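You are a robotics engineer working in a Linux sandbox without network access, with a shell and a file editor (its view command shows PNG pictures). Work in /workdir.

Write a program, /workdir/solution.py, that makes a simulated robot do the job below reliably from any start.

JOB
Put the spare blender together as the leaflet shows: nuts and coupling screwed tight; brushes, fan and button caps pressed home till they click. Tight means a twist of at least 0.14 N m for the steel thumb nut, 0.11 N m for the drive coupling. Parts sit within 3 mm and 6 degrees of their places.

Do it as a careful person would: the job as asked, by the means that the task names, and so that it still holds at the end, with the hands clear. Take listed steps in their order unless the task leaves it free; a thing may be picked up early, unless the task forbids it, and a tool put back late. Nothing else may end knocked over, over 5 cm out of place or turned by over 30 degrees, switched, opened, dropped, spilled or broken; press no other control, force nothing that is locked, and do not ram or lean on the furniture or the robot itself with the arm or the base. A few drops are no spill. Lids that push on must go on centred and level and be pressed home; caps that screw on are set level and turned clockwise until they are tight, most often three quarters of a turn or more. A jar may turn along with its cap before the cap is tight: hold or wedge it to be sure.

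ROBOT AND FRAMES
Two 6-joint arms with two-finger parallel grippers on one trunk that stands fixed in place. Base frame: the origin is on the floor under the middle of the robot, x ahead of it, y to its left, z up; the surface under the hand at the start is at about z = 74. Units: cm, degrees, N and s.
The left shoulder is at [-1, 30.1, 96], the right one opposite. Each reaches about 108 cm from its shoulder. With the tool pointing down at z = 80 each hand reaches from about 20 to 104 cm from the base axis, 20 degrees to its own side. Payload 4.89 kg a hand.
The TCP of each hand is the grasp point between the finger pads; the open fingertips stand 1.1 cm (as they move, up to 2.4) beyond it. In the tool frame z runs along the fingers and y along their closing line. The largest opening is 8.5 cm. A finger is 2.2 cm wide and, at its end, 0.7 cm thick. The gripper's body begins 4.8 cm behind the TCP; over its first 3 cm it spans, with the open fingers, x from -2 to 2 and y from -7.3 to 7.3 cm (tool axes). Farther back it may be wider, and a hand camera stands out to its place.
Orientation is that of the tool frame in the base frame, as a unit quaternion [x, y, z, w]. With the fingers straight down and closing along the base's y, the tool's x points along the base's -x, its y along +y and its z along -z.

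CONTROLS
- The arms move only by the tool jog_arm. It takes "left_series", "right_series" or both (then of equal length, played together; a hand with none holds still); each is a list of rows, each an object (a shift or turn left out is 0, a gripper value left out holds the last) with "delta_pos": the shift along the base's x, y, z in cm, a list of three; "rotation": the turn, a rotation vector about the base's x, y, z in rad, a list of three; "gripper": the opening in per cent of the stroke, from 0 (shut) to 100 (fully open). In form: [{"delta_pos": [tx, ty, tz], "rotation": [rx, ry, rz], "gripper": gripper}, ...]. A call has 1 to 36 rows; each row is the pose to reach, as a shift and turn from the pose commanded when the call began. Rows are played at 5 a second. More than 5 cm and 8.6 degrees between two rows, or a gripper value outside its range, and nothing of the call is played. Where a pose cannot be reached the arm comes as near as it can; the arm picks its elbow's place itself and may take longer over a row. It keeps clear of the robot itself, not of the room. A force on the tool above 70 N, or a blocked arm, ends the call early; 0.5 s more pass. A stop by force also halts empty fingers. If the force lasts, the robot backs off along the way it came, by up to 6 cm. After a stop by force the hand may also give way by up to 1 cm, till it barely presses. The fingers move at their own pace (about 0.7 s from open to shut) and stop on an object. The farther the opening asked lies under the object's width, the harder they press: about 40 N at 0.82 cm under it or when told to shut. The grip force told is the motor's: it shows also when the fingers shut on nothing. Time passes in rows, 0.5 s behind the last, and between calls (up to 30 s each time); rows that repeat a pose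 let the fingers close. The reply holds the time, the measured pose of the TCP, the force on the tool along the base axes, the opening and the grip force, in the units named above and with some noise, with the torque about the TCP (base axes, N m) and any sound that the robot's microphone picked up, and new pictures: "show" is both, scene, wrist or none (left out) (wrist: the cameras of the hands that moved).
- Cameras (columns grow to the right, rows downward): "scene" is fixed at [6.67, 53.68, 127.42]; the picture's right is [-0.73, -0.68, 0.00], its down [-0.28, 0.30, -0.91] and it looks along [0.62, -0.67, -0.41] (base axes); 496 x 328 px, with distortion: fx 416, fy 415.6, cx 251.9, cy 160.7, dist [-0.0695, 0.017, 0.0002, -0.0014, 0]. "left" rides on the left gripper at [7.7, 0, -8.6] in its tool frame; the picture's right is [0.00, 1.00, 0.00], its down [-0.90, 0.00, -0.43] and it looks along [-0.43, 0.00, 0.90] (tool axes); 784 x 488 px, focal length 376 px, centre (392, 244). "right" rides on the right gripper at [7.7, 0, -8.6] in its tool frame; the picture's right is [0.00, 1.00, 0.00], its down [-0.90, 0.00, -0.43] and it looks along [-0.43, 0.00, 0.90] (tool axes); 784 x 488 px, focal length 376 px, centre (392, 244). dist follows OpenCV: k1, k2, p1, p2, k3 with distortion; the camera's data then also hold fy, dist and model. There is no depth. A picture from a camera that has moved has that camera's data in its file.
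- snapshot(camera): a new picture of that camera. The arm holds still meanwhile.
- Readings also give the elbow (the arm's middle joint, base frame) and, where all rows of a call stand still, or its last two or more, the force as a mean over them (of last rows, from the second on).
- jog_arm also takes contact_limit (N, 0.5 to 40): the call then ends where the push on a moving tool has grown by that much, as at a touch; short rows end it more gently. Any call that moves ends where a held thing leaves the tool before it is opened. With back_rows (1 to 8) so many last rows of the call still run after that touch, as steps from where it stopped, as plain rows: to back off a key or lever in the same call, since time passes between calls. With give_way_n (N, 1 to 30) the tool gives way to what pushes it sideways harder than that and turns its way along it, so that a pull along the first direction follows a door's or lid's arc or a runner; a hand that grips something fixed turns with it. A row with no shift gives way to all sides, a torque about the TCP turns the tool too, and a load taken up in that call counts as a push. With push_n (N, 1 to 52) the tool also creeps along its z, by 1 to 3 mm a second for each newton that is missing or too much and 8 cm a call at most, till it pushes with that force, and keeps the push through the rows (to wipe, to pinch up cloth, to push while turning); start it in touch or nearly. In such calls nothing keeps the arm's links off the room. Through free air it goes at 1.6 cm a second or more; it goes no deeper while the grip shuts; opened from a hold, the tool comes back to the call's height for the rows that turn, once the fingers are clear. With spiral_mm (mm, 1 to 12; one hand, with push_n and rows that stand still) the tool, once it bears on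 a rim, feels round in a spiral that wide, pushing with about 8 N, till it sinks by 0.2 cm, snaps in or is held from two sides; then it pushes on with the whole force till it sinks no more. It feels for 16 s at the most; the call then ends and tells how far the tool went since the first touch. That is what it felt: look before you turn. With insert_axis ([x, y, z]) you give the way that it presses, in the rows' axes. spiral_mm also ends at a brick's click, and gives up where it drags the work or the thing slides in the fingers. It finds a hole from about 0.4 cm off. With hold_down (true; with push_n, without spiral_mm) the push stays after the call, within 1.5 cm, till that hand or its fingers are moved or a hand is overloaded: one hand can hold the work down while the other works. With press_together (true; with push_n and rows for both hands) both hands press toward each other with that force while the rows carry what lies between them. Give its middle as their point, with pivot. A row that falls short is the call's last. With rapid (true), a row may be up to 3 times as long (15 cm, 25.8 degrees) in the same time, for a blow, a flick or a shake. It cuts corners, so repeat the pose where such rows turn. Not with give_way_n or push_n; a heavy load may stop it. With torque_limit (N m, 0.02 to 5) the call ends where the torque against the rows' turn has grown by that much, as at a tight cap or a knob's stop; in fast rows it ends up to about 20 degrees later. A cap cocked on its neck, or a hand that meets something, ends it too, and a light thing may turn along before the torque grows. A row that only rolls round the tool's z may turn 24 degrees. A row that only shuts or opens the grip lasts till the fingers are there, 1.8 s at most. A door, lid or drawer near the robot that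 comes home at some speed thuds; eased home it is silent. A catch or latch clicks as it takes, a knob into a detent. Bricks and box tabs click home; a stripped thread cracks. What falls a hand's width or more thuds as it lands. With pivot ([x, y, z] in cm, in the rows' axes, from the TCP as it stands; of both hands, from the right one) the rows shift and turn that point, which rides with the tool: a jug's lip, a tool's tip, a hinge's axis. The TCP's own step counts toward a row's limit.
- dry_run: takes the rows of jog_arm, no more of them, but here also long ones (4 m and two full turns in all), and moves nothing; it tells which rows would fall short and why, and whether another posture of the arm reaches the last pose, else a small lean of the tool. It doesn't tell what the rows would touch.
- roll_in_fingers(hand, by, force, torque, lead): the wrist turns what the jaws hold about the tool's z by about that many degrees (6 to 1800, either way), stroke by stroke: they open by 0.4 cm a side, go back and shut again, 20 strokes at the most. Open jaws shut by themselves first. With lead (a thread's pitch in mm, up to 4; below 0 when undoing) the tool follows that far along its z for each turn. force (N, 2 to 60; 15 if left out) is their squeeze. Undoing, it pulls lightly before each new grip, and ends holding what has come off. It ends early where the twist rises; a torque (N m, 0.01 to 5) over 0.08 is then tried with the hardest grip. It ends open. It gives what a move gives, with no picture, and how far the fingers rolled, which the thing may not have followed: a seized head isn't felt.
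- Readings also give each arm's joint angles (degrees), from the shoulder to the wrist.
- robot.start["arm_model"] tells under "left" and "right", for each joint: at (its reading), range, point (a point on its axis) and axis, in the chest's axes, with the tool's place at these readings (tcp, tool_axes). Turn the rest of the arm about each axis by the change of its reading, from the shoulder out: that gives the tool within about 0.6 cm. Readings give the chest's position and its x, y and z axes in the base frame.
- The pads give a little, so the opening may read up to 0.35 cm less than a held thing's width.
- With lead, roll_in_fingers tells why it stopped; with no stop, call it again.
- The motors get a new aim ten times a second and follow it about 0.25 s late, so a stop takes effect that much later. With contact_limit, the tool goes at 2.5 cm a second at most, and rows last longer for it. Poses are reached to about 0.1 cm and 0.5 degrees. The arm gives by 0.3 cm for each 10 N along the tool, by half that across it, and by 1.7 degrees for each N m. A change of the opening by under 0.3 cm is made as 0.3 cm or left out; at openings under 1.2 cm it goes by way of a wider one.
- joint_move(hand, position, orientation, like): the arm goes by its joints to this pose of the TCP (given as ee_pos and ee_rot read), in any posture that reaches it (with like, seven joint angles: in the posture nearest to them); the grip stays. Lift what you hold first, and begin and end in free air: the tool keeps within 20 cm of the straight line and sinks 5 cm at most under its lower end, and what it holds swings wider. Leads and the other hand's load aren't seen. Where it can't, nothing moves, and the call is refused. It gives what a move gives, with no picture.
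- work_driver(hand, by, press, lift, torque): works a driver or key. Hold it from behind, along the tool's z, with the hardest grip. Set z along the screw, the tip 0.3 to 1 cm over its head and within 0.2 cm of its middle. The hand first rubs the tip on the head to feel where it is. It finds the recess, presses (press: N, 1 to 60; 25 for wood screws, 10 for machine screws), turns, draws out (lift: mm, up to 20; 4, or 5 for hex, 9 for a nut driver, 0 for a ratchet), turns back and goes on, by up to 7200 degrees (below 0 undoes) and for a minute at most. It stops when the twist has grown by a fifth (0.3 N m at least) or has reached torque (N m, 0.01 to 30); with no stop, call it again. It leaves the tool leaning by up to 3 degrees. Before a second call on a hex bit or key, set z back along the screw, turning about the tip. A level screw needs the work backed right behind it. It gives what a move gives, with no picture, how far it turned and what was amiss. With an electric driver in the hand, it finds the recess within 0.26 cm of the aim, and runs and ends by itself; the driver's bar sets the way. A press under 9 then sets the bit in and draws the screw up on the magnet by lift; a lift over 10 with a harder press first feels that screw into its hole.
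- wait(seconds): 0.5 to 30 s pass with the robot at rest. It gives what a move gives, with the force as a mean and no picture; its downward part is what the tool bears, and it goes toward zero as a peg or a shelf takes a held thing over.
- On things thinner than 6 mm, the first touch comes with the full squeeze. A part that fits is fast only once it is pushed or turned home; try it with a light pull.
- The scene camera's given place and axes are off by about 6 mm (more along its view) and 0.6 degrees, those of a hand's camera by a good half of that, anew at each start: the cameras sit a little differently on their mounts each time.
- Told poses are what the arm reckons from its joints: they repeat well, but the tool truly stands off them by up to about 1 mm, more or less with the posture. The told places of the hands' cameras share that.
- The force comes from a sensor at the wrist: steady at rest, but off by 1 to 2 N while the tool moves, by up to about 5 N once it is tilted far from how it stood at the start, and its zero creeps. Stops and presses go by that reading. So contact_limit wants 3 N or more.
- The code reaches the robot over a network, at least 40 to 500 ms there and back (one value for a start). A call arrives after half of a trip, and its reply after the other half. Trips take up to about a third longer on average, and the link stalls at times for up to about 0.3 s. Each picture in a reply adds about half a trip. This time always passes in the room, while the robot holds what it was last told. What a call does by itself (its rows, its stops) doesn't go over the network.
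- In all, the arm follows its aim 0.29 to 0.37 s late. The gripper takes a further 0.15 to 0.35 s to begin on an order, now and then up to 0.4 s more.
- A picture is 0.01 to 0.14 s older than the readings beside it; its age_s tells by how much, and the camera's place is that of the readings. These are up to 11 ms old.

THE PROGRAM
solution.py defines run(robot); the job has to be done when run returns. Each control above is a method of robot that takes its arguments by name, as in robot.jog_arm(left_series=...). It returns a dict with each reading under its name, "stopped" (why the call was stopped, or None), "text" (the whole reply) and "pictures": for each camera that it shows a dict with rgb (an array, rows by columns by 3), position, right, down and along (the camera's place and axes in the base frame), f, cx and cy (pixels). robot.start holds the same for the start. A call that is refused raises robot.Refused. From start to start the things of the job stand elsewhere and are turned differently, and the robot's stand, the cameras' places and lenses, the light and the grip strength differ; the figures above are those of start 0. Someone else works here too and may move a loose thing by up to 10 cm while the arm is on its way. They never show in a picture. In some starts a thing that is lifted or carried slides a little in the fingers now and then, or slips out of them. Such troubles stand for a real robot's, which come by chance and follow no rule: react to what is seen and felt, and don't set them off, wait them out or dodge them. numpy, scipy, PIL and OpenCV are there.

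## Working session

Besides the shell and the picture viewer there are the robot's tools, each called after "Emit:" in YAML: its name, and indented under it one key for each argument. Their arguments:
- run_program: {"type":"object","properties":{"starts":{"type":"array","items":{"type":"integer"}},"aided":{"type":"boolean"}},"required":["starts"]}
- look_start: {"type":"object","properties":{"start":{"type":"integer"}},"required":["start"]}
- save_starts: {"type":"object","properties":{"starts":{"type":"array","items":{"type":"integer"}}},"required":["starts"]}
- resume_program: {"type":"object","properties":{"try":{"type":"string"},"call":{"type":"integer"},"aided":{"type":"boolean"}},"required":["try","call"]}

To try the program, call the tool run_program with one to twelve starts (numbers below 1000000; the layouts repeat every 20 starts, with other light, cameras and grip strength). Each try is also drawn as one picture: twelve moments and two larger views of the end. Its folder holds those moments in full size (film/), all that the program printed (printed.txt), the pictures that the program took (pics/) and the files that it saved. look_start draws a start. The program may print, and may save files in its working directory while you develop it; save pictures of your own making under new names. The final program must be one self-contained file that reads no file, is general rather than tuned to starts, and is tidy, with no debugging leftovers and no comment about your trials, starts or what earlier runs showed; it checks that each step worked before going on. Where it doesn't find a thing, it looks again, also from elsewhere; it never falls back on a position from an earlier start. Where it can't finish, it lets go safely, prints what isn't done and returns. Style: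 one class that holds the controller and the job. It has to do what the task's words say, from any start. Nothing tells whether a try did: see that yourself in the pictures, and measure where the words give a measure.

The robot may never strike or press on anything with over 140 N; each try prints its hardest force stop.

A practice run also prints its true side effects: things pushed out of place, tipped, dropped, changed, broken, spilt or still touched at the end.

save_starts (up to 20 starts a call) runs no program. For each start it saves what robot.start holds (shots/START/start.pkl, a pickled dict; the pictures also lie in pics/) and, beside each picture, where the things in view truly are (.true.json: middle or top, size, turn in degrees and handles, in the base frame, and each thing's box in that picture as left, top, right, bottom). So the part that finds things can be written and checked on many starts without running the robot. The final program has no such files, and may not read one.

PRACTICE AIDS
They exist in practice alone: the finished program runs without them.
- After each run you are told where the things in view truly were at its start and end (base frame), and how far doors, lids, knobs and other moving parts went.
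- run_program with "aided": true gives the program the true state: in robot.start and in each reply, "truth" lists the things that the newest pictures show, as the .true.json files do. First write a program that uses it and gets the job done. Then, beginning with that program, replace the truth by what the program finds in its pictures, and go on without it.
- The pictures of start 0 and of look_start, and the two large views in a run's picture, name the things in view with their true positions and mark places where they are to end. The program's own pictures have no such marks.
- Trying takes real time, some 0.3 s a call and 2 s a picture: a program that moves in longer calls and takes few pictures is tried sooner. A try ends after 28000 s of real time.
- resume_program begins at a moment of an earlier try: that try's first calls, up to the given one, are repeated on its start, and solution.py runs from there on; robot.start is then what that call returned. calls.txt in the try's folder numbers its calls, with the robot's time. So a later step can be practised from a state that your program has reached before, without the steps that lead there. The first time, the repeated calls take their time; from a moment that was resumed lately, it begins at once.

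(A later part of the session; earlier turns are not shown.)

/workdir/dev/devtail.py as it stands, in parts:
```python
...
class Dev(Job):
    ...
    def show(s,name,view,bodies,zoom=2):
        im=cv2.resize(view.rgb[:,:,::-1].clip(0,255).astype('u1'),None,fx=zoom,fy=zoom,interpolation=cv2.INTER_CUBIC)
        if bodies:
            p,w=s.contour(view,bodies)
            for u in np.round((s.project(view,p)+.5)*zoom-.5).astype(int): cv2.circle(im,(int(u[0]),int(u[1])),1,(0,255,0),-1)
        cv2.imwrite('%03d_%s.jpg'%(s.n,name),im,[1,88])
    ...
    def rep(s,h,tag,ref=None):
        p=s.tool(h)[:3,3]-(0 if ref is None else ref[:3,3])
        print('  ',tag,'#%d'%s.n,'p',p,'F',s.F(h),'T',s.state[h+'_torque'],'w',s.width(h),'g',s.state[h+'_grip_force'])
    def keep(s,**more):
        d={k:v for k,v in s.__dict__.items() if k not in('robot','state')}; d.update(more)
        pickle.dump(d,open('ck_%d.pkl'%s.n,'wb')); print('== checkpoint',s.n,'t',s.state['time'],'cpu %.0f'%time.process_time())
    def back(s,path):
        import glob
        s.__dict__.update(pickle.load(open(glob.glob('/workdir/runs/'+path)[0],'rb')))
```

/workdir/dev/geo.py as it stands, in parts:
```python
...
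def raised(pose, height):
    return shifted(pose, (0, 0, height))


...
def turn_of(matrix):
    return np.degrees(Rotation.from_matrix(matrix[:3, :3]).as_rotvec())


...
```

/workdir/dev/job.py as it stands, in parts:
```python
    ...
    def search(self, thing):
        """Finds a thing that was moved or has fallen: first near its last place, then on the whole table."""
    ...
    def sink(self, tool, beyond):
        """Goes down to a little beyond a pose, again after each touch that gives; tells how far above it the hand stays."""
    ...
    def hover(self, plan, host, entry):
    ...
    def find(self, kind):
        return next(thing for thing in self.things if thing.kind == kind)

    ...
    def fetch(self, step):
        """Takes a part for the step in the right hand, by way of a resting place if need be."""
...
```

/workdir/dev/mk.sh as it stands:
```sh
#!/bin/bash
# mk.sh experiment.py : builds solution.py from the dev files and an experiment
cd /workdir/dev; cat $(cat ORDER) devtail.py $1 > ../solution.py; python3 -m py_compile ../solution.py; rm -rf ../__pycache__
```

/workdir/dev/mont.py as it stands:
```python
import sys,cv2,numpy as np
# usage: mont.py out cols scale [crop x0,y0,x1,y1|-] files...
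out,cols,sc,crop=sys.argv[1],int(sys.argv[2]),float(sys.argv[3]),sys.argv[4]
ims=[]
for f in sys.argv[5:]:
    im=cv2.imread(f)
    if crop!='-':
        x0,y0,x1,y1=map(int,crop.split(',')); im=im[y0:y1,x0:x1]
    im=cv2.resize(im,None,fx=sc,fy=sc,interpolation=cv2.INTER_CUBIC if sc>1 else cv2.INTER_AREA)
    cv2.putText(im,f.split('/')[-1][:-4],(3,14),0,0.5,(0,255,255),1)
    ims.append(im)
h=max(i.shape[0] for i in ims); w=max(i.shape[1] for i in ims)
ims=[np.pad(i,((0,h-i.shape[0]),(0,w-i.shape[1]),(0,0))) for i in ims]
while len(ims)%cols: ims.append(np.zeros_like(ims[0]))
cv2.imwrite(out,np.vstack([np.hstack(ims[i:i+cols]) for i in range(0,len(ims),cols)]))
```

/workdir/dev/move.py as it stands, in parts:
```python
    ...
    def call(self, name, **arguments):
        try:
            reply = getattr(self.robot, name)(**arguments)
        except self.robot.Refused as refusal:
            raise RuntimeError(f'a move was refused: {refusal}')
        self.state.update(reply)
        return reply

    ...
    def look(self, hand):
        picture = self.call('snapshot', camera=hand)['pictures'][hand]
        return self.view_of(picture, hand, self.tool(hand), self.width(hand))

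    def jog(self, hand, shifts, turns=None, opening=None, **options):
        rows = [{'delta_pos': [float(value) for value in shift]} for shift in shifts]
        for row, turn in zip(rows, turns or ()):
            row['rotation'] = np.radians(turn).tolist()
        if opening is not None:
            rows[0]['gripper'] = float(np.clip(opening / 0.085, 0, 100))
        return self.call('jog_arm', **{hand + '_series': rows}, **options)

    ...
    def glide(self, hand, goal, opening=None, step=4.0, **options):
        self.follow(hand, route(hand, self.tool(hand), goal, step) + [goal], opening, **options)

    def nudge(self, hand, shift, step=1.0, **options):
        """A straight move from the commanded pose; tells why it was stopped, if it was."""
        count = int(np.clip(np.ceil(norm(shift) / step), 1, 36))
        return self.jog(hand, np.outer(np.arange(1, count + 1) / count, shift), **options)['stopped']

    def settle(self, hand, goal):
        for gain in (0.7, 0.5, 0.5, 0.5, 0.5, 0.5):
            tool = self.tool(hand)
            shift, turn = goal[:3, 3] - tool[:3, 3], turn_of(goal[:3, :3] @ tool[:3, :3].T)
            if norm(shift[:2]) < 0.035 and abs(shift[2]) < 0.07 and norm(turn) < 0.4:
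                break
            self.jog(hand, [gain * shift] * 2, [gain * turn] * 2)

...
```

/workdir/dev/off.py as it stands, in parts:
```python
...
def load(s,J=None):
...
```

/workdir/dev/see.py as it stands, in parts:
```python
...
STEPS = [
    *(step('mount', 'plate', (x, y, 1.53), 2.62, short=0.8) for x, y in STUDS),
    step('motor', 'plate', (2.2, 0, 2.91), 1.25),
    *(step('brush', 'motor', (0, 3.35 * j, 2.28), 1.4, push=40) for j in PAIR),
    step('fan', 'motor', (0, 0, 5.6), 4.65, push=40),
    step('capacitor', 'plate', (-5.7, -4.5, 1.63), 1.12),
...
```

Emit:
run_program:
  starts: [22]

```text
start 22: the program ran to its end; ended at 773 s after 460 calls; force stops 0; side effects: none; picture: runs/011_start22/film.png
truly, at the start (base frame, cm): rubber mount middle [51.6, 9.9, 74.7], turned -118.0 degrees; rubber mount middle [50.0, -3.9, 74.7], turned 8.0 degrees; rubber mount middle [55.6, 12.0, 74.7], turned 82.0 degrees; rubber mount middle [77.1, -3.1, 74.7], turned -4.0 degrees; blender motor middle [53.8, -32.2, 79.1], turned 91.0 degrees; circuit board middle [73.4, -9.8, 77.0], turned -78.0 degrees; capacitor middle [67.2, -6.2, 75.6], turned 162.0 degrees; blender housing middle [71.2, 8.6, 78.6], turned 178.0 degrees; blender deck middle [73.3, -44.3, 75.1], turned 75.0 degrees; shaft seal middle [41.8, -1.5, 74.4], turned 65.0 degrees; carbon brush middle [50.8, 1.6, 74.7], turned 69.0 degrees; carbon brush middle [51.1, 15.6, 74.7], turned -107.0 degrees; cooling fan middle [76.0, -23.8, 74.7], turned -8.0 degrees; steel thumb nut middle [61.6, -31.9, 75.0], turned -147.0 degrees; steel thumb nut middle [44.7, -42.5, 75.0], turned -94.0 degrees; drive coupling middle [43.7, -21.5, 75.0], turned -64.0 degrees
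truly, at the end (base frame, cm): blender motor middle [61.1, -17.2, 82.1], turned 90.0 degrees; blender housing middle [59.0, -17.2, 80.2], turned 90.0 degrees; blender deck middle [59.0, -17.2, 85.9], turned -90.0 degrees; shaft seal middle [41.8, -1.5, 74.4], turned 65.0 degrees; cooling fan middle [61.1, -17.2, 83.3], turned 66.0 degrees; steel thumb nut middle [44.7, -42.5, 75.0], turned -94.0 degrees; drive coupling middle [43.7, -21.5, 75.0], turned -64.0 degrees; green button cap middle [42.9, -51.2, 74.6], turned -55.0 degrees; blue button cap middle [46.4, -9.1, 74.6], turned -74.0 degrees; yellow button cap middle [45.3, -38.1, 74.6], turned -38.0 degrees; red button cap middle [44.8, -31.0, 74.6], turned -148.0 degrees; blender chassis middle [58.9, -17.1, 80.5], turned -90.0 degrees; brush stand middle [58.7, -0.5, 75.0], turned -90.0 degrees; card stand middle [74.1, -9.6, 74.7], turned -75.0 degrees; oak stave middle [52.1, 31.8, 78.2], turned -90.0 degrees; oak stave middle [56.9, 36.3, 78.2], turned -90.0 degrees
] w 0.36 g 36.7
   push 8 #411 p [-0.01  0.02  0.13] F [-1.3  2.2  4.8] T [0.05, 0.27, 0.03] w 0.36 g 37.4
   relaxed #412 p [-0.01 -0.03  0.13] F [-0.1  1.5  0.2] T [0.1, 0.23, 0.09] w 0.36 g 37.3
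   open #413 p [ 50.88 -17.29  84.63] F [ 0.7 -0.1 -0.1] T [0.01, 0.12, 0.02] w 1.41 g 0.1
placed [ 0.02 -0.06  0.11 -0.15 -0.08 -0.07] 0.79 791
== checkpoint 418 t 700.0 cpu 47
#### step 11 deck
plan deck right 7.23 relay [70.27 12.   74.  ] tool z [ 0.   -0.5  -0.87] x [-0.22 -0.84 -0.5 ]
seen deck [ 73.27 -44.4   74.  ] [-0.06 -0.24  0.01] [-0.09 -0.04  0.09] match 0.82 paint 0.73 spread [0.05 0.07 0.08]
   at #427 p [ 0.01 -0.02  0.03] F [ 0.  -0.3 -0.5] T [0.03, 0.01, 0.03] w 1.99 g 0.1
   grip #428 p [ 0.01 -0.02  0.03] F [-0.1 -0.5  0. ] T [0.13, -0.13, 0.05] w 0.47 g 38.6
   lifted #429 p [-0.02 -0.04  2.5 ] F [ 0.2 -0.5 -2.5] T [0.02, -0.01, -0.01] w 0.47 g 39.1
held deck [ 0.06 -0.04 -0.06] [-1.23 -0.84 -1.96] match [0.54 0.39 0.07] 567
   #432 jog_arm stopped in row 8 (right hand): touch
   down #432 p [0.06 0.06 0.03] F [1.3 0.8 0.5] T [0.07, 0.23, 0.08] w 0.47 g 38.6
   open #433 p [68.01 11.63 77.49] F [1.4 1.  0.1] T [-0.16, 0.19, 0.07] w 1.41 g 0.0
plan deck right 1.15 direct [ 58.96 -17.26  84.71] tool z [ 0.  0. -1.] x [-0. -1.  0.]
seen deck [70.27 12.13 73.97] [ 0.01  0.13 -0.03] [ 0.    0.01 -0.65] match 0.87 paint 0.70 spread [0.05 0.04 0.09]
   at #440 p [-0.01  0.    0.02] F [0.9 0.  0.1] T [-0.01, 0.14, 0.03] w 1.99 g 0.1
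   grip #441 p [-0.01  0.    0.02] F [0.6 0.4 0.2] T [-0.04, 0.12, 0.08] w 0.51 g 39.8
   lifted #442 p [ 0.01 -0.02  2.44] F [ 0.5  0.2 -2.1] T [-0.02, 0.1, -0.01] w 0.51 g 39.4
held deck [-0.05 -0.04 -0.02] [-0.06  0.19  0.68] match [0.83 0.6  0.31] 565
held deck [ 0.03  0.02 -0.  ] [-0.01 -0.13  0.13] match [0.79 0.79 0.4 ] 565
group [ 0.08 -0.06  0.05] [-0.04 -0.04 -0.19] match 0.69 201
host plate [0. 0. 0. 0. 0. 0.] match 0.00 0 spread [1.5 1.5 0.5]
== checkpoint 445 t 751.1 cpu 50
   above #451 p [ 0.02 -0.01  2.93] F [ 0.4  0.4 -1.9] T [-0.07, 0.08, 0.02] w 0.51 g 39.0
   down #452 p [ 0.04 -0.02 -0.  ] F [-0.2  0.1  4.8] T [-0.3, 0.21, -0.03] w 0.51 g 39.0
   push 8 #453 p [ 0.04 -0.01 -0.  ] F [-0.6 -0.1  5. ] T [-0.25, 0.14, -0.02] w 0.51 g 38.6
   relaxed #454 p [ 0.04 -0.01 -0.  ] F [0.9 0.3 0. ] T [-0.1, 0.12, 0.03] w 0.51 g 38.9
   open #455 p [ 57.1  -17.33  87.88] F [ 0.8  0.4 -0.1] T [-0.07, 0.13, 0.01] w 1.41 g 0.0
placed [ 0.02 -0.02 -0.02 -0.09  0.11 -0.12] 0.85 1010
== checkpoint 460 t 773.1 cpu 50
```

```bash
cd /workdir && cut -c1-200 runs/011_start22/printed.txt | sed -n '18,400p' | grep -v "   at #\|lifted\|checkpoint\|^group\|   open\|   above" | head -170
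```

```text
#### step 0 mount
plan mount right 7.65 direct [ 58.5  -19.83  76.32] tool z [ 0.  0. -1.] x [-0.67 -0.74  0.  ]
seen mount [50.02 -3.97 73.96] [ 0.08  0.05 -0.03] [ 0.01 -0.01  0.  ] match 0.89 paint 0.67 spread [0.07 0.11 0.33]
   grip #55 p [-0.01  0.03  0.04] F [-0.2  0.4  0. ] T [-0.06, -0.02, -0.01] w 1.37 g 10.6
held mount [-0.   -0.01 -0.07] [-0. -0. -0.] match [0.47 0.47 0.03] 32
held mount [-0.   -0.05 -0.04] [ 0. -0. -0.] match [ 0.15 -0.08 -0.12] 32
host plate [-0.    0.   -0.    0.    0.01 -0.01] match 0.81 394 spread [0.07 0.09 0.15]
   #61 jog_arm stopped in row 7 (right hand): touch
   down #61 p [0.01 0.05 1.55] F [0.  1.  0.8] T [-0.06, 0.01, 0.02] w 1.37 g 10.3
   #62 jog_arm stopped in row 4 (right hand): touch
   down #62 p [-0.01  0.06  1.51] F [0.2 0.6 0. ] T [-0.08, 0.04, 0.03] w 1.37 g 10.7
   #63 jog_arm the right tool went since the first touch: [-0.12, -0.15, -0.05] | stopped in row 3 (right hand): it sank and bears again, or is held from two sides; the commanded pose is now the measu
   spiral #63 p [-0.13 -0.12 -0.85] F [0.7 0.7 1.3] T [-0.08, 0.02, 0.01] w 1.48 g 14.9
placed [-0.1  -0.12  0.06  0.18 -0.01 -0.  ] 0.71 79
#### step 1 mount
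plan mount right 7.73 direct [ 58.54 -14.44  76.34] tool z [ 0. -0. -1.] x [-0.67  0.74  0.  ]
seen mount [55.64 11.81 73.95] [ 0.08  0.04 -0.05] [ 0.   -0.02  0.  ] match 0.89 paint 0.67 spread [0.11 0.07 0.34]
   grip #83 p [-0.03 -0.01 -0.03] F [0.3 0.1 0.1] T [-0.02, 0.04, 0.03] w 1.37 g 11.4
held mount [ 0.   -0.04 -0.01] [-0.   -0.01  0.  ] match [0.48 0.48 0.02] 32
held mount [-0.    0.03 -0.07] [-0. -0. -0.] match [ 0.19 -0.22 -0.13] 35
host plate [ 0.    0.    0.   -0.   -0.03  0.  ] match 0.79 398 spread [0.07 0.09 0.15]
   #92 jog_arm stopped in row 8 (right hand): touch
   down #92 p [-0.01 -0.03  1.52] F [0.2 0.3 0.3] T [0.01, 0.01, 0.01] w 1.44 g 13.6
   #93 jog_arm stopped in row 4 (right hand): touch
   down #93 p [-0.01 -0.03  1.52] F [0.2 0.  0. ] T [0.01, 0.01, 0.02] w 1.48 g 16.1
   #94 jog_arm the right tool went since the first touch: [-0.06, -0.06, -0.01] | stopped in row 3 (right hand): it sank and bears again, or is held from two sides; the commanded pose is now the measu
   spiral #94 p [-0.07 -0.06 -0.84] F [-1.4 -0.1  2.9] T [-0.06, 0.03, 0.0] w 1.48 g 16.1
placed [-0.01 -0.08  0.04 -0.09 -0.28 -0.  ] 0.71 81
#### step 2 mount
plan mount right 1.18 direct [ 63.84 -19.94  76.37] tool z [ 0.  0. -1.] x [-1.  0. -0.]
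seen mount [51.   10.69 73.98] [-0.55  0.95 -0.01] [0. 0. 0.] match -0.01 paint 0.09 spread [0.53 0.47 1.49]
!!!! the mount is not where it was
#### step 2 mount
search mount False [(np.float64(0.7), array([59.82, 11.12, 73.99]), np.float64(1.0)), (np.float64(0.62), array([60.43, 11.06, 74.79]), np.float64(-0.0)), (np.float64(0.16), array([62.02, 11.21, 74.79]
plan mount right 1.32 direct [ 63.84 -19.94  76.37] tool z [ 0. -0. -1.] x [-1.  0. -0.]
seen mount [59.86 11.15 73.91] [ 0.04  0.03 -0.08] [-0.   -0.02  0.  ] match 0.86 paint 0.70 spread [0.17 0.08 0.35]
   grip #119 p [ 0.01 -0.01  0.07] F [0.2 0.2 0.6] T [-0.03, 0.03, 0.01] w 1.41 g 13.1
held mount [ 0.   -0.04 -0.05] [-0.   -0.01 -0.  ] match [ 0.46  0.47 -0.01] 31
held mount [ 0.   -0.03 -0.06] [ 0. -0. -0.] match [ 0.48  0.48 -0.07] 33
host plate [-0.    0.   -0.01  0.08  0.02 -0.03] match 0.78 316 spread [0.07 0.07 0.15]
   #126 jog_arm stopped in row 7 (right hand): touch
   down #126 p [0.08 0.05 1.57] F [0.1 0.3 0.2] T [-0.03, 0.01, 0.02] w 1.52 g 16.1
   #127 jog_arm stopped in row 8 (right hand): touch
   down #127 p [0.02 0.04 0.69] F [0.  0.7 0.7] T [-0.09, -0.05, 0.04] w 1.56 g 18.3
   #128 jog_arm stopped in row 4 (right hand): touch
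   down #128 p [0.02 0.04 0.65] F [-0.1  0.1  0.4] T [-0.01, -0.04, 0.04] w 1.56 g 17.8
placed [-0.05  0.02 -0.01  0.12 -0.32 -0.01] 0.78 96
#### step 3 mount
plan mount right 2.87 direct [ 63.89 -14.58  76.31] tool z [ 0. -0. -1.] x [-1.  0.  0.]
seen mount [77.13 -3.2  73.95] [ 0.08  0.05 -0.05] [ 0.01 -0.    0.  ] match 0.89 paint 0.67 spread [0.07 0.11 0.34]
   grip #147 p [ 0.01  0.01 -0.07] F [ 0.5 -0.2  0. ] T [0.01, 0.04, 0.02] w 1.44 g 11.2
held mount [-0.   -0.05 -0.01] [ 0.   -0.01  0.  ] match [ 0.5   0.5  -0.05] 33
held mount [-0.   -0.01 -0.04] [ 0.   -0.01 -0.  ] match [ 0.63  0.63 -0.01] 33
host plate [ 0.    0.   -0.01 -0.18  0.05  0.12] match 0.80 342 spread [0.07 0.07 0.15]
   down #157 p [ 0.04  0.01 -0.  ] F [-0.2  0.1 -0.1] T [-0.03, -0.04, 0.02] w 1.6 g 21.2
placed [ 0.06 -0.01  0.07  0.15 -0.13 -0.  ] 0.82 103
#### step 4 motor
plan motor right 0.44 direct [ 61.13 -17.28  76.9 ] tool z [ 0.  0. -1.] x [-0. -1.  0.]
seen motor [ 53.84 -32.37  73.98] [ 0.03  0.01 -0.  ] [-0.03  0.04 -0.06] match 0.80 paint 0.58 spread [0.04 0.06 0.17]
   grip #173 p [ 0.   -0.03  0.15] F [-3.6  0.   8.2] T [0.05, -0.19, 0.06] w 4.88 g 31.8
held motor [-0.04 -0.03  0.18] [0.23 0.2  0.4 ] match [0.74 0.74 0.68] 417
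held motor [ 0.01 -0.02 -0.01] [ 0.1  -0.18  0.19] match [0.7  0.7  0.43] 418
host plate [ 0.   -0.    0.    0.    0.05 -0.03] match 0.87 385 spread [0.08 0.09 0.18]
   #180 jog_arm stopped in row 11 (right hand): touch
   down #180 p [ 0.01 -0.05  0.08] F [-0.3  0.3 -2.7] T [-0.04, -0.06, 0.03] w 4.88 g 32.4
   push 8 #181 p [-0.01 -0.05  0.07] F [-2.4 -0.4  3.9] T [-0.03, -0.05, 0.02] w 4.88 g 31.8
   relaxed #182 p [ 0.   -0.05  0.08] F [ 0.3  0.3 -2.3] T [-0.03, -0.08, 0.02] w 4.88 g 32.2
placed [-0.03 -0.03  0.05 -0.07 -0.22  0.44] 0.68 800
#### step 5 brush
plan brush right 18.80 relay [58.65 -3.04 75.24] tool z [ 0.26  0.66 -0.71] x [-0.61  0.36 -0.71]
seen brush [51.34  2.83 74.73] [0.01 0.03 0.05] [ 0.   -0.    0.71] match 0.63 paint 0.63 spread [0.1  0.15 0.62]
   grip #201 p [ 0.07 -0.01  0.03] F [ 1.1  1.9 -0.1] T [-0.2, 0.14, 0.01] w 1.41 g 38.7
held brush [-0.21 -0.03  0.41] [ 0.    0.01 -0.  ] match [0.7  0.7  0.68] 48
SLID
held brush [ 0.21 -0.04 -0.17] [ 0.01  0.01 -0.01] match [0.61 0.66 0.04] 47
SLID
host block [ 0.01 -0.   -0.   -0.02 -0.18 -0.05] match 0.77 156 spread [0.38 0.12 0.21]
   down #207 p [-0.02  0.02  0.04] F [-0.3  1.   0. ] T [-0.05, 0.01, -0.05] w 1.41 g 39.1
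plan brush right 10.06 direct [ 61.14 -20.62  79.21] tool z [ 0. -0. -1.] x [-0.31 -0.95  0.  ]
seen brush [58.75 -3.06 74.48] [ 0.07 -0.04  0.04] [ 0.01 -0.01  0.  ] match 0.81 paint 0.71 spread [0.16 0.12 0.47]
   grip #228 p [ 0.03 -0.03 -0.01] F [0.4 0.  0.7] T [-0.01, 0.05, 0.0] w 1.41 g 37.8
held brush [-0.   -0.04 -0.03] [-0.   -0.02  0.  ] match [0.48 0.48 0.03] 37
held brush [-0.    0.02  0.08] [-0.01 -0.01 -0.  ] match [ 0.37  0.37 -0.12] 33
host motor [-0.04 -0.05  0.05 -0.14  0.03  0.36] match 0.62 251 spread [0.13 0.21 0.37]
   #235 jog_arm stopped in row 10 (right hand): touch
   down #235 p [0.05 0.03 0.53] F [ 0.5  0.6 -0.3] T [-0.08, -0.01, 0.0] w 1.41 g 38.8
   #236 jog_arm stopped in row 4 (right hand): touch
   down #236 p [0.05 0.03 0.53] F [0.6 0.7 0.9] T [-0.08, 0.07, 0.01] w 1.41 g 37.8
   push 8 #237 p [0.03 0.02 0.53] F [0.8 0.8 6.9] T [-0.04, 0.01, 0.0] w 1.41 g 38.1
   push 16 #238 p [0.05 0.02 0.45] F [-2.7 -0.4 14.9] T [-0.1, 0.17, 0.03] w 1.41 g 38.1
   #239 jog_arm heard: snap
   push 26 #239 p [ 0.03  0.03 -0.02] F [-3.7 -0.6 23.2] T [0.03, 0.11, 0.07] w 1.41 g 38.1
   relaxed #240 p [ 0.03  0.04 -0.02] F [1.2 1.2 4.5] T [-0.04, -0.04, 0.03] w 1.41 g 38.2
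placed [ 0.04  0.05 -0.07  0.27 -0.06  0.01] 0.80 66
#### step 6 brush
plan brush right 25.59 relay [58.68 -3.02 75.29] tool z [-0.14 -0.48 -0.87] x [ 0.48 -0.13  0.87]
seen brush [50.73 14.12 74.73] [0.05 0.08 0.06] [ 0.01 -0.   -0.53] match 0.70 paint 0.50 spread [0.08 0.23 0.35]
   grip #260 p [ 0.01  0.07 -0.01] F [-0.1 -0.2 -0.4] T [0.0, -0.04, 0.01] w 1.41 g 37.6
held brush [-0.    0.04 -0.01] [-0.    0.03  0.  ] match [0.69 0.63 0.08] 30
held brush [-0.    0.03  0.08] [-0.    0.02 -0.  ] match [0.59 0.56 0.47] 30
host block [-0.    0.    0.   -0.    0.    0.06] match 0.67 19 spread [0.66 0.22 0.49]
   down #271 p [ 0.02 -0.01  0.02] F [-0.3  1.8 -0.4] T [-0.07, -0.03, -0.19] w 1.41 g 37.8
plan brush right 10.08 direct [ 61.07 -13.96  79.2 ] tool z [ 0. -0. -1.] x [-0.31  0.95 -0.  ]
seen brush [58.73 -3.01 74.44] [ 0.    0.06 -0.02] [ 0.01 -0.01  0.  ] match 0.80 paint 0.72 spread [0.16 0.13 0.47]
   grip #280 p [0.   0.01 0.  ] F [0.2 0.3 0.1] T [-0.05, 0.03, 0.02] w 1.41 g 38.1
held brush [ 0.   -0.08 -0.03] [ 0.01 -0.02  0.  ] match [ 0.55  0.55 -0.05] 36
held brush [-0.    0.04 -0.1 ] [-0.   -0.01 -0.  ] match [0.37 0.04 0.03] 34
host motor [-0.01  0.04  0.02  0.24 -0.08 -0.02] match 0.66 250 spread [0.12 0.21 0.35]
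   #287 jog_arm stopped in row 8 (right hand): touch
   down #287 p [0.01 0.01 1.25] F [-0.1  0.2  0.2] T [-0.05, 0.09, 0.02] w 1.41 g 37.8
   #288 jog_arm stopped in row 4 (right hand): touch
   down #288 p [0.01 0.01 1.25] F [0.  0.3 0.6] T [-0.08, 0.05, 0.03] w 1.41 g 37.3
   #289 jog_arm the right tool went since the first touch: [-0.02, 0.03, -0.9] | stopped in row 3 (right hand): it sank and bears again, or is held from two sides; the commanded pose is now the measur
   spiral #289 p [-0.02  0.06  0.34] F [0.2 1.9 1.1] T [-0.12, -0.05, 0.05] w 1.41 g 38.2
   push 8 #290 p [-0.02  0.07  0.34] F [-1.3  0.5  7.4] T [-0.15, 0.07, 0.04] w 1.41 g 37.7
   #291 jog_arm heard: snap
   push 16 #291 p [-0.01  0.06 -0.04] F [-3.5 -0.4 13.9] T [-0.16, 0.11, 0.0] w 1.41 g 37.6
   relaxed #292 p [-0.01  0.05 -0.04] F [-0.8  0.2  2.5] T [-0.09, 0.01, 0.01] w 1.41 g 38.1
placed [ 0.03 -0.02  0.02 -0.37 -0.09 -0.  ] 0.81 67
#### step 7 fan
plan fan right 2.04 direct [ 61.1  -17.26  82.58] tool z [-0. -0. -1.] x [-0.1  -0.99 -0.  ]
seen fan [ 76.   -23.94  74.05] [ 0.03 -0.01  0.04] [ 0.   -0.01  0.  ] match 0.59 paint 0.70 spread [0.07 0.06 0.23]
   grip #306 p [0.   0.03 0.03] F [-0.2  0.5  2.8] T [-0.1, 0.04, 0.03] w 5.28 g 32.5
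held fan [ 0.   -0.03  0.04] [-0.   -0.01 -0.  ] match [0.75 0.75 0.75] 100
held fan [0.   0.03 0.09] [-0. -0.  0.] match [0.66 0.66 0.67] 102
host motor [ 0.01 -0.03  0.01 -0.19  0.04 -0.06] match 0.61 307 spread [0.13 0.17 0.38]
   #312 jog_arm stopped in row 26 (right hand): touch
   down #312 p [0.01 0.03 0.2 ] F [0.3 0.6 0.6] T [-0.06, 0.0, 0.02] w 5.28 g 32.0
   #313 jog_arm stopped in row 3 (right hand): touch
   down #313 p [0.02 0.04 0.2 ] F [0.2 0.6 0.7] T [-0.09, -0.02, 0.03] w 5.28 g 32.6
   push 8 #314 p [0.04 0.05 0.18] F [-1.2  0.2  9.2] T [-0.13, 0.07, 0.02] w 5.28 g 33.2
   push 16 #315 p [0.03 0.05 0.18] F [-0.5  0.1 15.6] T [-0.07, 0.11, 0.02] w 5.28 g 32.7
   push 26 #316 p [0.05 0.02 0.  ] F [-3.  -0.2 24.2] T [-0.08, 0.15, 0.03] w 5.28 g 32.4
   #317 jog_arm heard: snap
   push 36 #317 p [ 0.03  0.03 -0.1 ] F [-5.8  1.  34.2] T [-0.06, 0.3, -0.01] w 5.28 g 33.0
   relaxed #318 p [ 0.03  0.02 -0.1 ] F [-0.8  2.8 11.6] T [0.0, 0.02, 0.01] w 5.28 g 33.0
placed [-0.06 -0.01 -0.05  0.    0.33 -0.01] 0.39 176
#### step 8 capacitor
plan capacitor right 3.07 direct [ 53.23 -21.76  75.65] tool z [ 0. -0. -1.] x [-1.  0.  0.]
seen capacitor [67.24 -6.34 73.93] [ 0.1  -0.06 -0.07] [-0.   -0.02  0.  ] match 0.82 paint 0.65 spread [0.1  0.13 0.43]
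   grip #337 p [ 0.02 -0.01 -0.04] F [ 0.3  0.2 -0.1] T [-0.03, 0.04, 0.02] w 1.6 g 22.0
   #338 jog_arm stopped in row 5 (right hand): the held thing left the tool; the commanded pose is now the measured one
!!!! the capacitor is not in the fingers
#### step 8 capacitor
search capacitor False [(np.float64(0.56), array([67.19, -6.3 , 74.  ]), np.float64(1.0)), (np.float64(0.26), array([75.15, -8.63, 74.79]), np.float64(-0.0)), (np.float64(0.26), array([ 73.29, -10.77,
plan capacitor right 3.08 direct [ 53.23 -21.76  75.65] tool z [ 0. -0. -1.] x [-1.  0.  0.]
seen capacitor [67.21 -6.35 73.92] [ 0.02 -0.05 -0.08] [ 0.02 -0.    0.  ] match 0.83 paint 0.63 spread [0.09 0.12 0.42]
   grip #355 p [0.03 0.01 0.  ] F [ 0.4 -0.1  0.1] T [0.0, 0.05, 0.02] w 1.56 g 24.4
held capacitor [ 0.   -0.03 -0.02] [-0.    0.02 -0.  ] match [0.7 0.7 0.7] 27
held capacitor [ 0.   -0.01  0.02] [-0.    0.02 -0.  ] match [0.64 0.63 0.61] 30
host plate [-0.   -0.01  0.01  0.05 -0.14 -0.14] match 0.79 337 spread [0.15 0.14 0.22]
   down #363 p [ 0.08  0.02 -0.1 ] F [2.2 0.8 5.2] T [0.07, 0.02, 0.03] w 1.56 g 24.3
   push 8 #364 p [ 0.08  0.02 -0.1 ] F [1.4 1.  7.3] T [0.04, 0.01, 0.03] w 1.56 g 23.9
   relaxed #365 p [ 0.08  0.02 -0.1 ] F [2.8 1.3 2.1] T [0.05, -0.03, 0.03] w 1.56 g 23.4
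placed [-0.12 -0.02  0.03  0.19 -0.17  0.03] 0.83 66
#### step 9 board
plan board right 3.82 direct [ 53.45 -15.65  75.62] tool z [ 0.06  0.01 -1.  ] x [-0. -1.  0.]
seen board [74.19 -9.66 74.14] [ 0.06  0.12 -0.07] [ 0.13  0.24 -1.16] match 0.66 paint 0.48 spread [0.16 0.24 0.7 ]
   grip #381 p [-0.02 -0.02 -0.02] F [ 0.7  0.2 -0.1] T [-0.02, 0.07, 0.04] w 0.21 g 34.6
held board [ 0.07 -0.   -0.19] [-0.42  0.05 -0.94] match [0.89 0.89 0.89] 97
held board [-0.05  0.02  0.33] [-0.03 -1.02 -0.25] match [0.88 0.88 0.88] 83
host plate [ 0.01  0.    0.04 -0.08  0.2   0.09] match 0.83 332 spread [0.07 0.07 0.16]
   #387 jog_arm stopped in row 8 (right hand): touch
   down #387 p [-0.05  0.03  0.87] F [ 0.   0.3 -0.5] T [0.04, 0.06, 0.01] w 0.21 g 34.8
   #388 jog_arm stopped in row 4 (right hand): touch
   down #388 p [-0.02  0.08  0.84] F [-0.5  0.4  0.6] T [0.02, 0.08, 0.09] w 0.21 g 35.1
   push 8 #389 p [-0.02  0.08  0.8 ] F [-2.3  2.4  7.6] T [-0.08, 0.24, 0.22] w 0.21 g 34.7
   relaxed #390 p [-0.03  0.07  0.8 ] F [-0.9  2.9  3. ] T [-0.04, 0.17, 0.21] w 0.21 g 34.7
placed [ 0.05  0.25  0.51  0.05 -0.94  2.27] 0.67 200
#### step 10 housing
```

```bash
cd /workdir && cut -c1-200 runs/011_start22/printed.txt | sed -n '/step 10/,/step 11/p'; cd runs/011_start22; ls *.jpg | tail -22 | tr '\n' ' '; python3 ../../dev/mont.py ../../view/a.jpg 3 0.62 380,100,1190,850 37[0-9]_seen.jpg 383_held.jpg 385_host.jpg 39?_placed.jpg 39?_placed2.jpg 32?_placed.jpg
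```

```text
#### step 10 housing
plan housing right 2.89 direct [ 58.96 -17.27  75.54] tool z [ 0.  0. -1.] x [ 0.  1. -0.]
seen housing [71.27  8.44 73.98] [ 0.04  0.01 -0.  ] [ 0.11 -0.01  0.01] match 0.81 paint 0.60 spread [0.06 0.05 0.12]
   at #402 p [0.02 0.02 0.04] F [ 0.6 -0.2  0.3] T [0.03, 0.07, 0.01] w 1.81 g 0.2
   grip #403 p [0.01 0.02 0.03] F [ 0.6 -0.2  0.2] T [0.09, -0.1, -0.06] w 0.36 g 36.6
   lifted #404 p [-0.01 -0.02  2.52] F [ 0.4  0.1 -2.2] T [-0.17, 0.07, 0.0] w 0.36 g 37.0
held housing [-0.   -0.09  0.04] [-0.19  0.06  0.03] match [0.79 0.79 0.78] 319
held housing [-0.    0.08 -0.13] [ 0.46 -0.05 -0.13] match [0.83 0.83 0.83] 312
group [ 0.   -0.01 -0.04] [-0.06  0.03 -0.21] match 0.66 631
host plate [ 0.01  0.02  0.01  0.05 -0.07  0.06] match 0.78 256 spread [0.16 0.16 0.35]
== checkpoint 407 t 680.5 cpu 47
   above #408 p [ 0.02  0.01 12.22] F [ 0.4  0.  -1.8] T [-0.01, 0.2, 0.01] w 0.36 g 37.0
   #409 jog_arm stopped in row 25 (right hand): touch
   down #409 p [-0.02 -0.01  0.14] F [-0.1 -0.5  0.5] T [0.13, 0.2, 0.06] w 0.36 g 36.6
   #410 jog_arm stopped in row 3 (right hand): touch
   down #410 p [-0.03  0.    0.14] F [ 0.3 -0.5  0.7] T [0.13, 0.17, 0.03] w 0.36 g 36.7
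   push 8 #411 p [-0.01  0.02  0.13] F [-1.3  2.2  4.8] T [0.05, 0.27, 0.03] w 0.36 g 37.4
   relaxed #412 p [-0.01 -0.03  0.13] F [-0.1  1.5  0.2] T [0.1, 0.23, 0.09] w 0.36 g 37.3
   open #413 p [ 50.88 -17.29  84.63] F [ 0.7 -0.1 -0.1] T [0.01, 0.12, 0.02] w 1.41 g 0.1
placed [ 0.02 -0.06  0.11 -0.15 -0.08 -0.07] 0.79 791
== checkpoint 418 t 700.0 cpu 47
#### step 11 deck
371_placed.jpg 371_placed2.jpg 375_seen.jpg 383_held.jpg 385_held.jpg 385_host.jpg 396_placed.jpg 396_placed2.jpg 400_seen.jpg 405_held.jpg 407_held.jpg 407_host.jpg 418_placed.jpg 418_placed2.jpg 422_seen.jpg 430_held.jpg 438_seen.jpg 443_held.jpg 445_held.jpg 445_host.jpg 460_placed.jpg 460_placed2.jpg 
```

View /workdir/view/a.jpg

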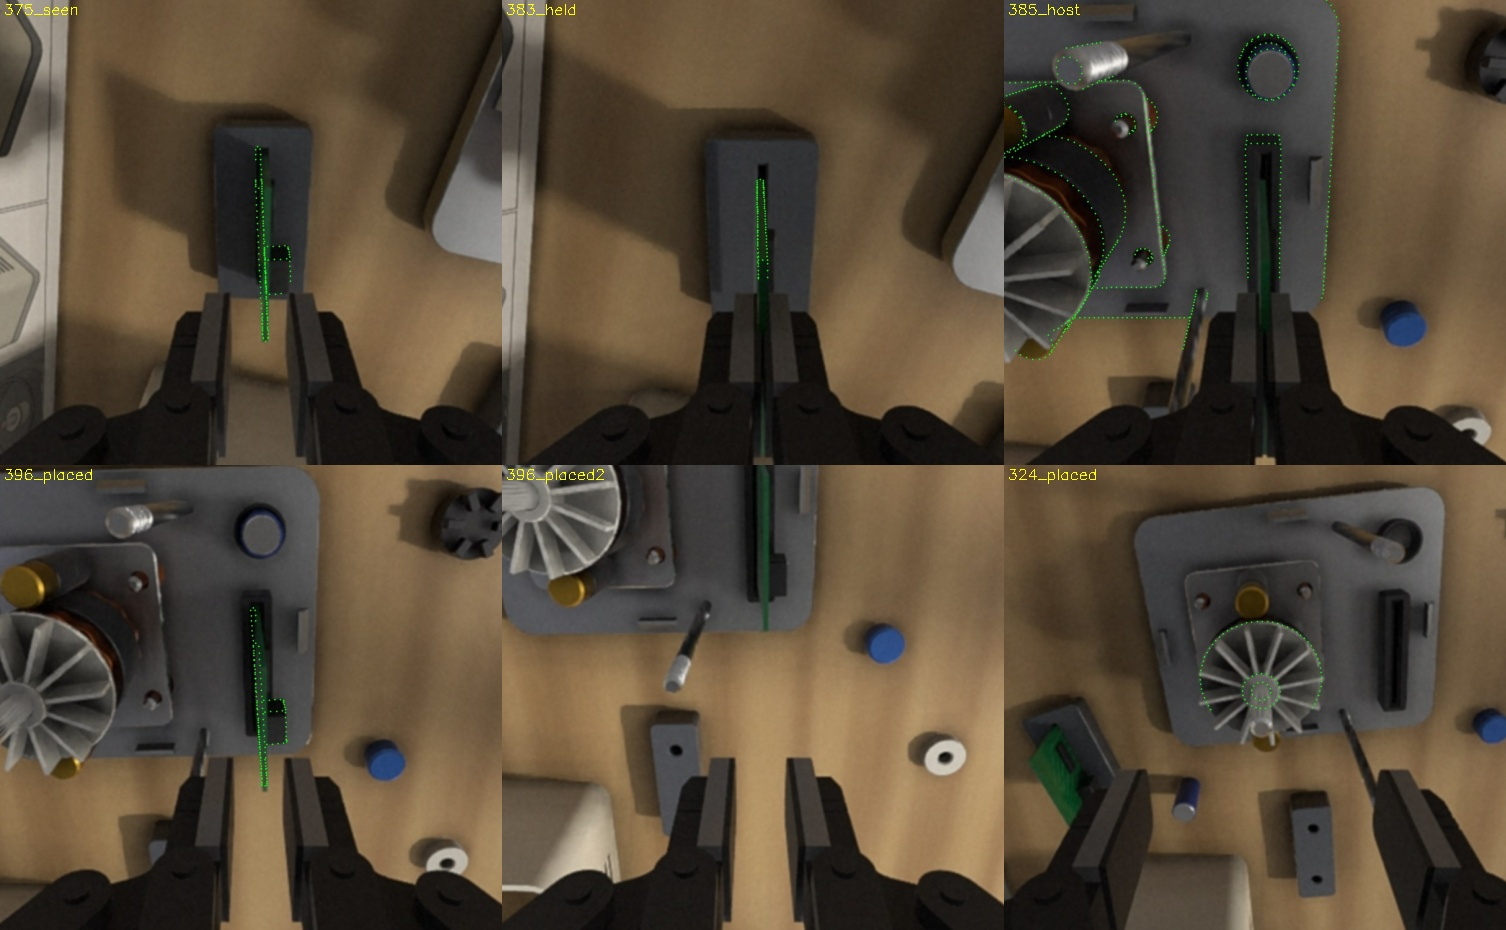

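```bash
cd /workdir
sed -n '1,/^def run/p' dev/x1.py | head -n -1 > dev/xlib.py
cat dev/xlib.py > dev/x2.py; cat >> dev/x2.py <<'E'
def run(robot):
    j=Dev(robot); j.back('011_*/ck_460.pkl'); h='right'
    step=STEPS[12]
    plan=j.fetch(step); host=j.find(step.host)
    goal=j.hover(plan,host,step.entry)
    tool=goal@inverse(j.load.hold)
    j.glide(h,raised(tool,2.3)); j.settle(h,raised(tool,2.3))
    j.sink(tool,.3)
    r=j.jog(h,np.zeros((4,3)),push_n=5); j.rep(h,'push',tool)
    j.keep(goal=goal)
    for k in range(12):
        r=j.call('roll_in_fingers',hand=h,by=180,force=15,torque=0.17,lead=1.0); j.rep(h,'roll',tool); print(turn_of(j.tool(h)@inverse(tool)))
        if k%4==0:
            j.show('roll',j.look(h),[])
    j.nudge(h,(0,0,6)); j.show('after',j.look(h),[])
E
dev/mk.sh x2.py
```

```text
(no output)
```

Emit:
resume_program:
  try: "011_start22"
  call: 460

```text
start 22: the program ran to its end; ended at 1014 s after 38 calls; force stops 0; side effects: none; picture: runs/012_start22/film.png
truly, at the start (base frame, cm): rubber mount middle [51.6, 9.9, 74.7], turned -118.0 degrees; rubber mount middle [50.0, -3.9, 74.7], turned 8.0 degrees; rubber mount middle [55.6, 12.0, 74.7], turned 82.0 degrees; rubber mount middle [77.1, -3.1, 74.7], turned -4.0 degrees; blender motor middle [53.8, -32.2, 79.1], turned 91.0 degrees; circuit board middle [73.4, -9.8, 77.0], turned -78.0 degrees; capacitor middle [67.2, -6.2, 75.6], turned 162.0 degrees; blender housing middle [71.2, 8.6, 78.6], turned 178.0 degrees; blender deck middle [73.3, -44.3, 75.1], turned 75.0 degrees; shaft seal middle [41.8, -1.5, 74.4], turned 65.0 degrees; carbon brush middle [50.8, 1.6, 74.7], turned 69.0 degrees; carbon brush middle [51.1, 15.6, 74.7], turned -107.0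 degrees; cooling fan middle [76.0, -23.8, 74.7], turned -8.0 degrees; steel thumb nut middle [61.6, -31.9, 75.0], turned -147.0 degrees; steel thumb nut middle [44.7, -42.5, 75.0], turned -94.0 degrees; drive coupling middle [43.7, -21.5, 75.0], turned -64.0 degrees
truly, at the end (base frame, cm): rubber mount middle [63.8, -19.8, 76.3], turned -130.0 degrees; rubber mount middle [58.4, -19.9, 76.3], turned -19.0 degrees; rubber mount middle [58.5, -14.5, 76.3], turned 20.0 degrees; rubber mount middle [63.9, -14.5, 76.3], turned -87.0 degrees; blender motor middle [61.1, -17.2, 82.1], turned 90.0 degrees; circuit board middle [52.8, -15.2, 79.0], turned -90.0 degrees; capacitor middle [53.2, -21.7, 77.2], turned -144.0 degrees; blender housing middle [59.0, -17.2, 80.2], turned 90.0 degrees; blender deck middle [59.0, -17.2, 85.9], turned -90.0 degrees; shaft seal middle [41.8, -1.5, 74.4], turned 65.0 degrees; carbon brush middle [61.1, -20.5, 80.7], turned 177.0 degrees; carbon brush middle [61.1, -13.8, 80.8], turned 59.0 degrees; cooling fan middle [61.1, -17.2, 83.3], turned 66.0 degrees; steel thumb nut middle [56.3, -22.7, 86.4], turned -167.0 degrees; steel thumb nut middle [44.7, -42.5, 75.0], turned -94.0 degrees; drive coupling middle [43.7, -21.5, 75.0], turned -64.0 degrees
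 0.04  0.12  0.19 -0.08] match 0.83 270 spread [0.08 0.15 0.25]
   #479 jog_arm stopped in row 8 (right hand): touch
   down #479 p [-0.07  0.1   1.44] F [ 0.   0.9 -0.2] T [0.03, 0.18, 0.03] w 1.96 g 31.7
   #480 jog_arm stopped in row 4 (right hand): touch
   down #480 p [-0.07  0.1   1.44] F [ 0.7  0.9 -0.2] T [0.02, 0.2, 0.02] w 1.96 g 31.1
   push #481 p [-0.07  0.09  1.44] F [-1.   3.1  4.5] T [0.04, 0.23, 0.02] w 1.96 g 31.5
== checkpoint 481 t 805.8 cpu 2
   #482 roll_in_fingers fingers rolled: 180.0 | strokes: 2
   roll #482 p [0.19 0.13 0.82] F [ 0.8  0.2 -0.4] T [-0.04, 0.11, 0.0] w 2.96 g 0.0
[  1.3    0.7  179.62]
   #484 roll_in_fingers fingers rolled: 180.0 | strokes: 2
   roll #484 p [-0.12  0.13  0.79] F [ 1.2  0.4 -0.5] T [-0.06, 0.19, 0.01] w 2.96 g 0.1
[  1.29   0.13 179.73]
   #485 roll_in_fingers fingers rolled: 180.0 | strokes: 2
   roll #485 p [0.05 0.25 0.78] F [ 1.1  0.5 -0.4] T [-0.05, 0.16, 0.02] w 2.96 g 0.1
[  1.69   0.07 179.62]
   #486 roll_in_fingers fingers rolled: 180.0 | strokes: 2
   roll #486 p [0.02 0.2  0.78] F [ 0.9  0.7 -0.6] T [-0.09, 0.13, 0.03] w 2.96 g 0.1
[  2.09   0.01 179.72]
   #487 roll_in_fingers fingers rolled: 180.0 | strokes: 2
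   roll #487 p [-0.01  0.19  0.76] F [ 0.8  0.6 -0.4] T [-0.09, 0.1, 0.01] w 2.96 g 0.1
[  1.86   0.13 179.62]
   #489 roll_in_fingers fingers rolled: 180.0 | strokes: 2
   roll #489 p [0.03 0.22 0.73] F [ 0.5  0.4 -0.5] T [-0.06, 0.06, 0.02] w 2.96 g 0.0
[  1.52   0.02 179.87]
   #490 roll_in_fingers fingers rolled: 180.0 | strokes: 2
   roll #490 p [-0.01  0.2   0.71] F [ 1.   0.3 -0.5] T [-0.05, 0.12, 0.03] w 2.96 g 0.0
[  1.35  -0.04 179.87]
   #491 roll_in_fingers fingers rolled: 180.0 | strokes: 2
   roll #491 p [-0.    0.21  0.69] F [ 1.   0.3 -0.6] T [-0.05, 0.14, 0.0] w 2.96 g 0.1
[  -1.69   -0.07 -179.89]
   #492 roll_in_fingers fingers rolled: 180.0 | strokes: 2
   roll #492 p [0.01 0.22 0.67] F [ 0.7  0.3 -0.6] T [-0.04, 0.08, 0.01] w 2.96 g 0.0
[  2.04   0.18 179.98]
   #494 roll_in_fingers fingers rolled: 180.0 | strokes: 2
   roll #494 p [-0.03  0.18  0.67] F [ 0.6  0.5 -0.5] T [-0.05, 0.1, 0.01] w 2.96 g 0.0
[  2.38   0.29 179.86]
   #495 roll_in_fingers fingers rolled: 180.0 | strokes: 2
   roll #495 p [0.04 0.24 0.67] F [ 0.4  0.4 -0.5] T [-0.07, 0.06, 0.01] w 2.96 g 0.0
[  2.04   0.18 179.98]
   #496 roll_in_fingers fingers rolled: 180.0 | strokes: 2
   roll #496 p [-0.02  0.2   0.63] F [ 0.7  0.5 -0.4] T [-0.05, 0.1, 0.02] w 2.96 g 0.0
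[  1.92  -0.04 179.98]
```

```bash
cd /workdir; cut -c1-200 runs/012_start22/printed.txt | head -32; cd runs/012_start22; ls *.jpg | tr '\n' ' '; python3 ../../dev/mont.py ../../view/a.jpg 3 0.7 440,200,1130,850 *_seen.jpg *_host.jpg *_roll.jpg *_after.jpg
```

```text
plan nut right 3.88 direct [ 56.42 -22.8   85.31] tool z [ 0.  0. -1.] x [-0.81 -0.59 -0.  ]
seen nut [ 61.6  -32.05  73.93] [ 0.04 -0.02 -0.06] [-0. -0. -0.] match 0.76 paint 0.64 spread [0.08 0.14 0.34]
   at #468 p [-0.01 -0.02 -0.04] F [0.7 0.2 0. ] T [-0.03, 0.1, 0.02] w 3.48 g 0.0
   grip #469 p [-0.01 -0.01 -0.03] F [ 0.6  0.4 -0.1] T [-0.05, 0.12, 0.02] w 1.96 g 30.9
   lifted #470 p [-0.02 -0.02  2.44] F [ 0.8  0.2 -1.3] T [-0.01, 0.11, 0.0] w 1.96 g 31.6
held nut [-0.   -0.01 -0.18] [-0.    0.01 -0.  ] match [0.56 0.1  0.07] 31
SLID
held nut [-0.   -0.05 -0.15] [-0.    0.01  0.  ] match [0.64 0.06 0.04] 31
group [-0.03 -0.05 -0.04] [-0.05  0.13 -0.37] match 0.86 559
host deck [ 0.   -0.09  0.04  0.12  0.19 -0.08] match 0.83 270 spread [0.08 0.15 0.25]
   #479 jog_arm stopped in row 8 (right hand): touch
   down #479 p [-0.07  0.1   1.44] F [ 0.   0.9 -0.2] T [0.03, 0.18, 0.03] w 1.96 g 31.7
   #480 jog_arm stopped in row 4 (right hand): touch
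   down #480 p [-0.07  0.1   1.44] F [ 0.7  0.9 -0.2] T [0.02, 0.2, 0.02] w 1.96 g 31.1
   push #481 p [-0.07  0.09  1.44] F [-1.   3.1  4.5] T [0.04, 0.23, 0.02] w 1.96 g 31.5
== checkpoint 481 t 805.8 cpu 2
   #482 roll_in_fingers fingers rolled: 180.0 | strokes: 2
   roll #482 p [0.19 0.13 0.82] F [ 0.8  0.2 -0.4] T [-0.04, 0.11, 0.0] w 2.96 g 0.0
[  1.3    0.7  179.62]
   #484 roll_in_fingers fingers rolled: 180.0 | strokes: 2
   roll #484 p [-0.12  0.13  0.79] F [ 1.2  0.4 -0.5] T [-0.06, 0.19, 0.01] w 2.96 g 0.1
[  1.29   0.13 179.73]
   #485 roll_in_fingers fingers rolled: 180.0 | strokes: 2
   roll #485 p [0.05 0.25 0.78] F [ 1.1  0.5 -0.4] T [-0.05, 0.16, 0.02] w 2.96 g 0.1
[  1.69   0.07 179.62]
   #486 roll_in_fingers fingers rolled: 180.0 | strokes: 2
   roll #486 p [0.02 0.2  0.78] F [ 0.9  0.7 -0.6] T [-0.09, 0.13, 0.03] w 2.96 g 0.1
[  2.09   0.01 179.72]
   #487 roll_in_fingers fingers rolled: 180.0 | strokes: 2
   roll #487 p [-0.01  0.19  0.76] F [ 0.8  0.6 -0.4] T [-0.09, 0.1, 0.01] w 2.96 g 0.1
[  1.86   0.13 179.62]
   #489 roll_in_fingers fingers rolled: 180.0 | strokes: 2
464_seen.jpg 471_held.jpg 473_held.jpg 473_host.jpg 483_roll.jpg 488_roll.jpg 493_roll.jpg 498_after.jpg 
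```

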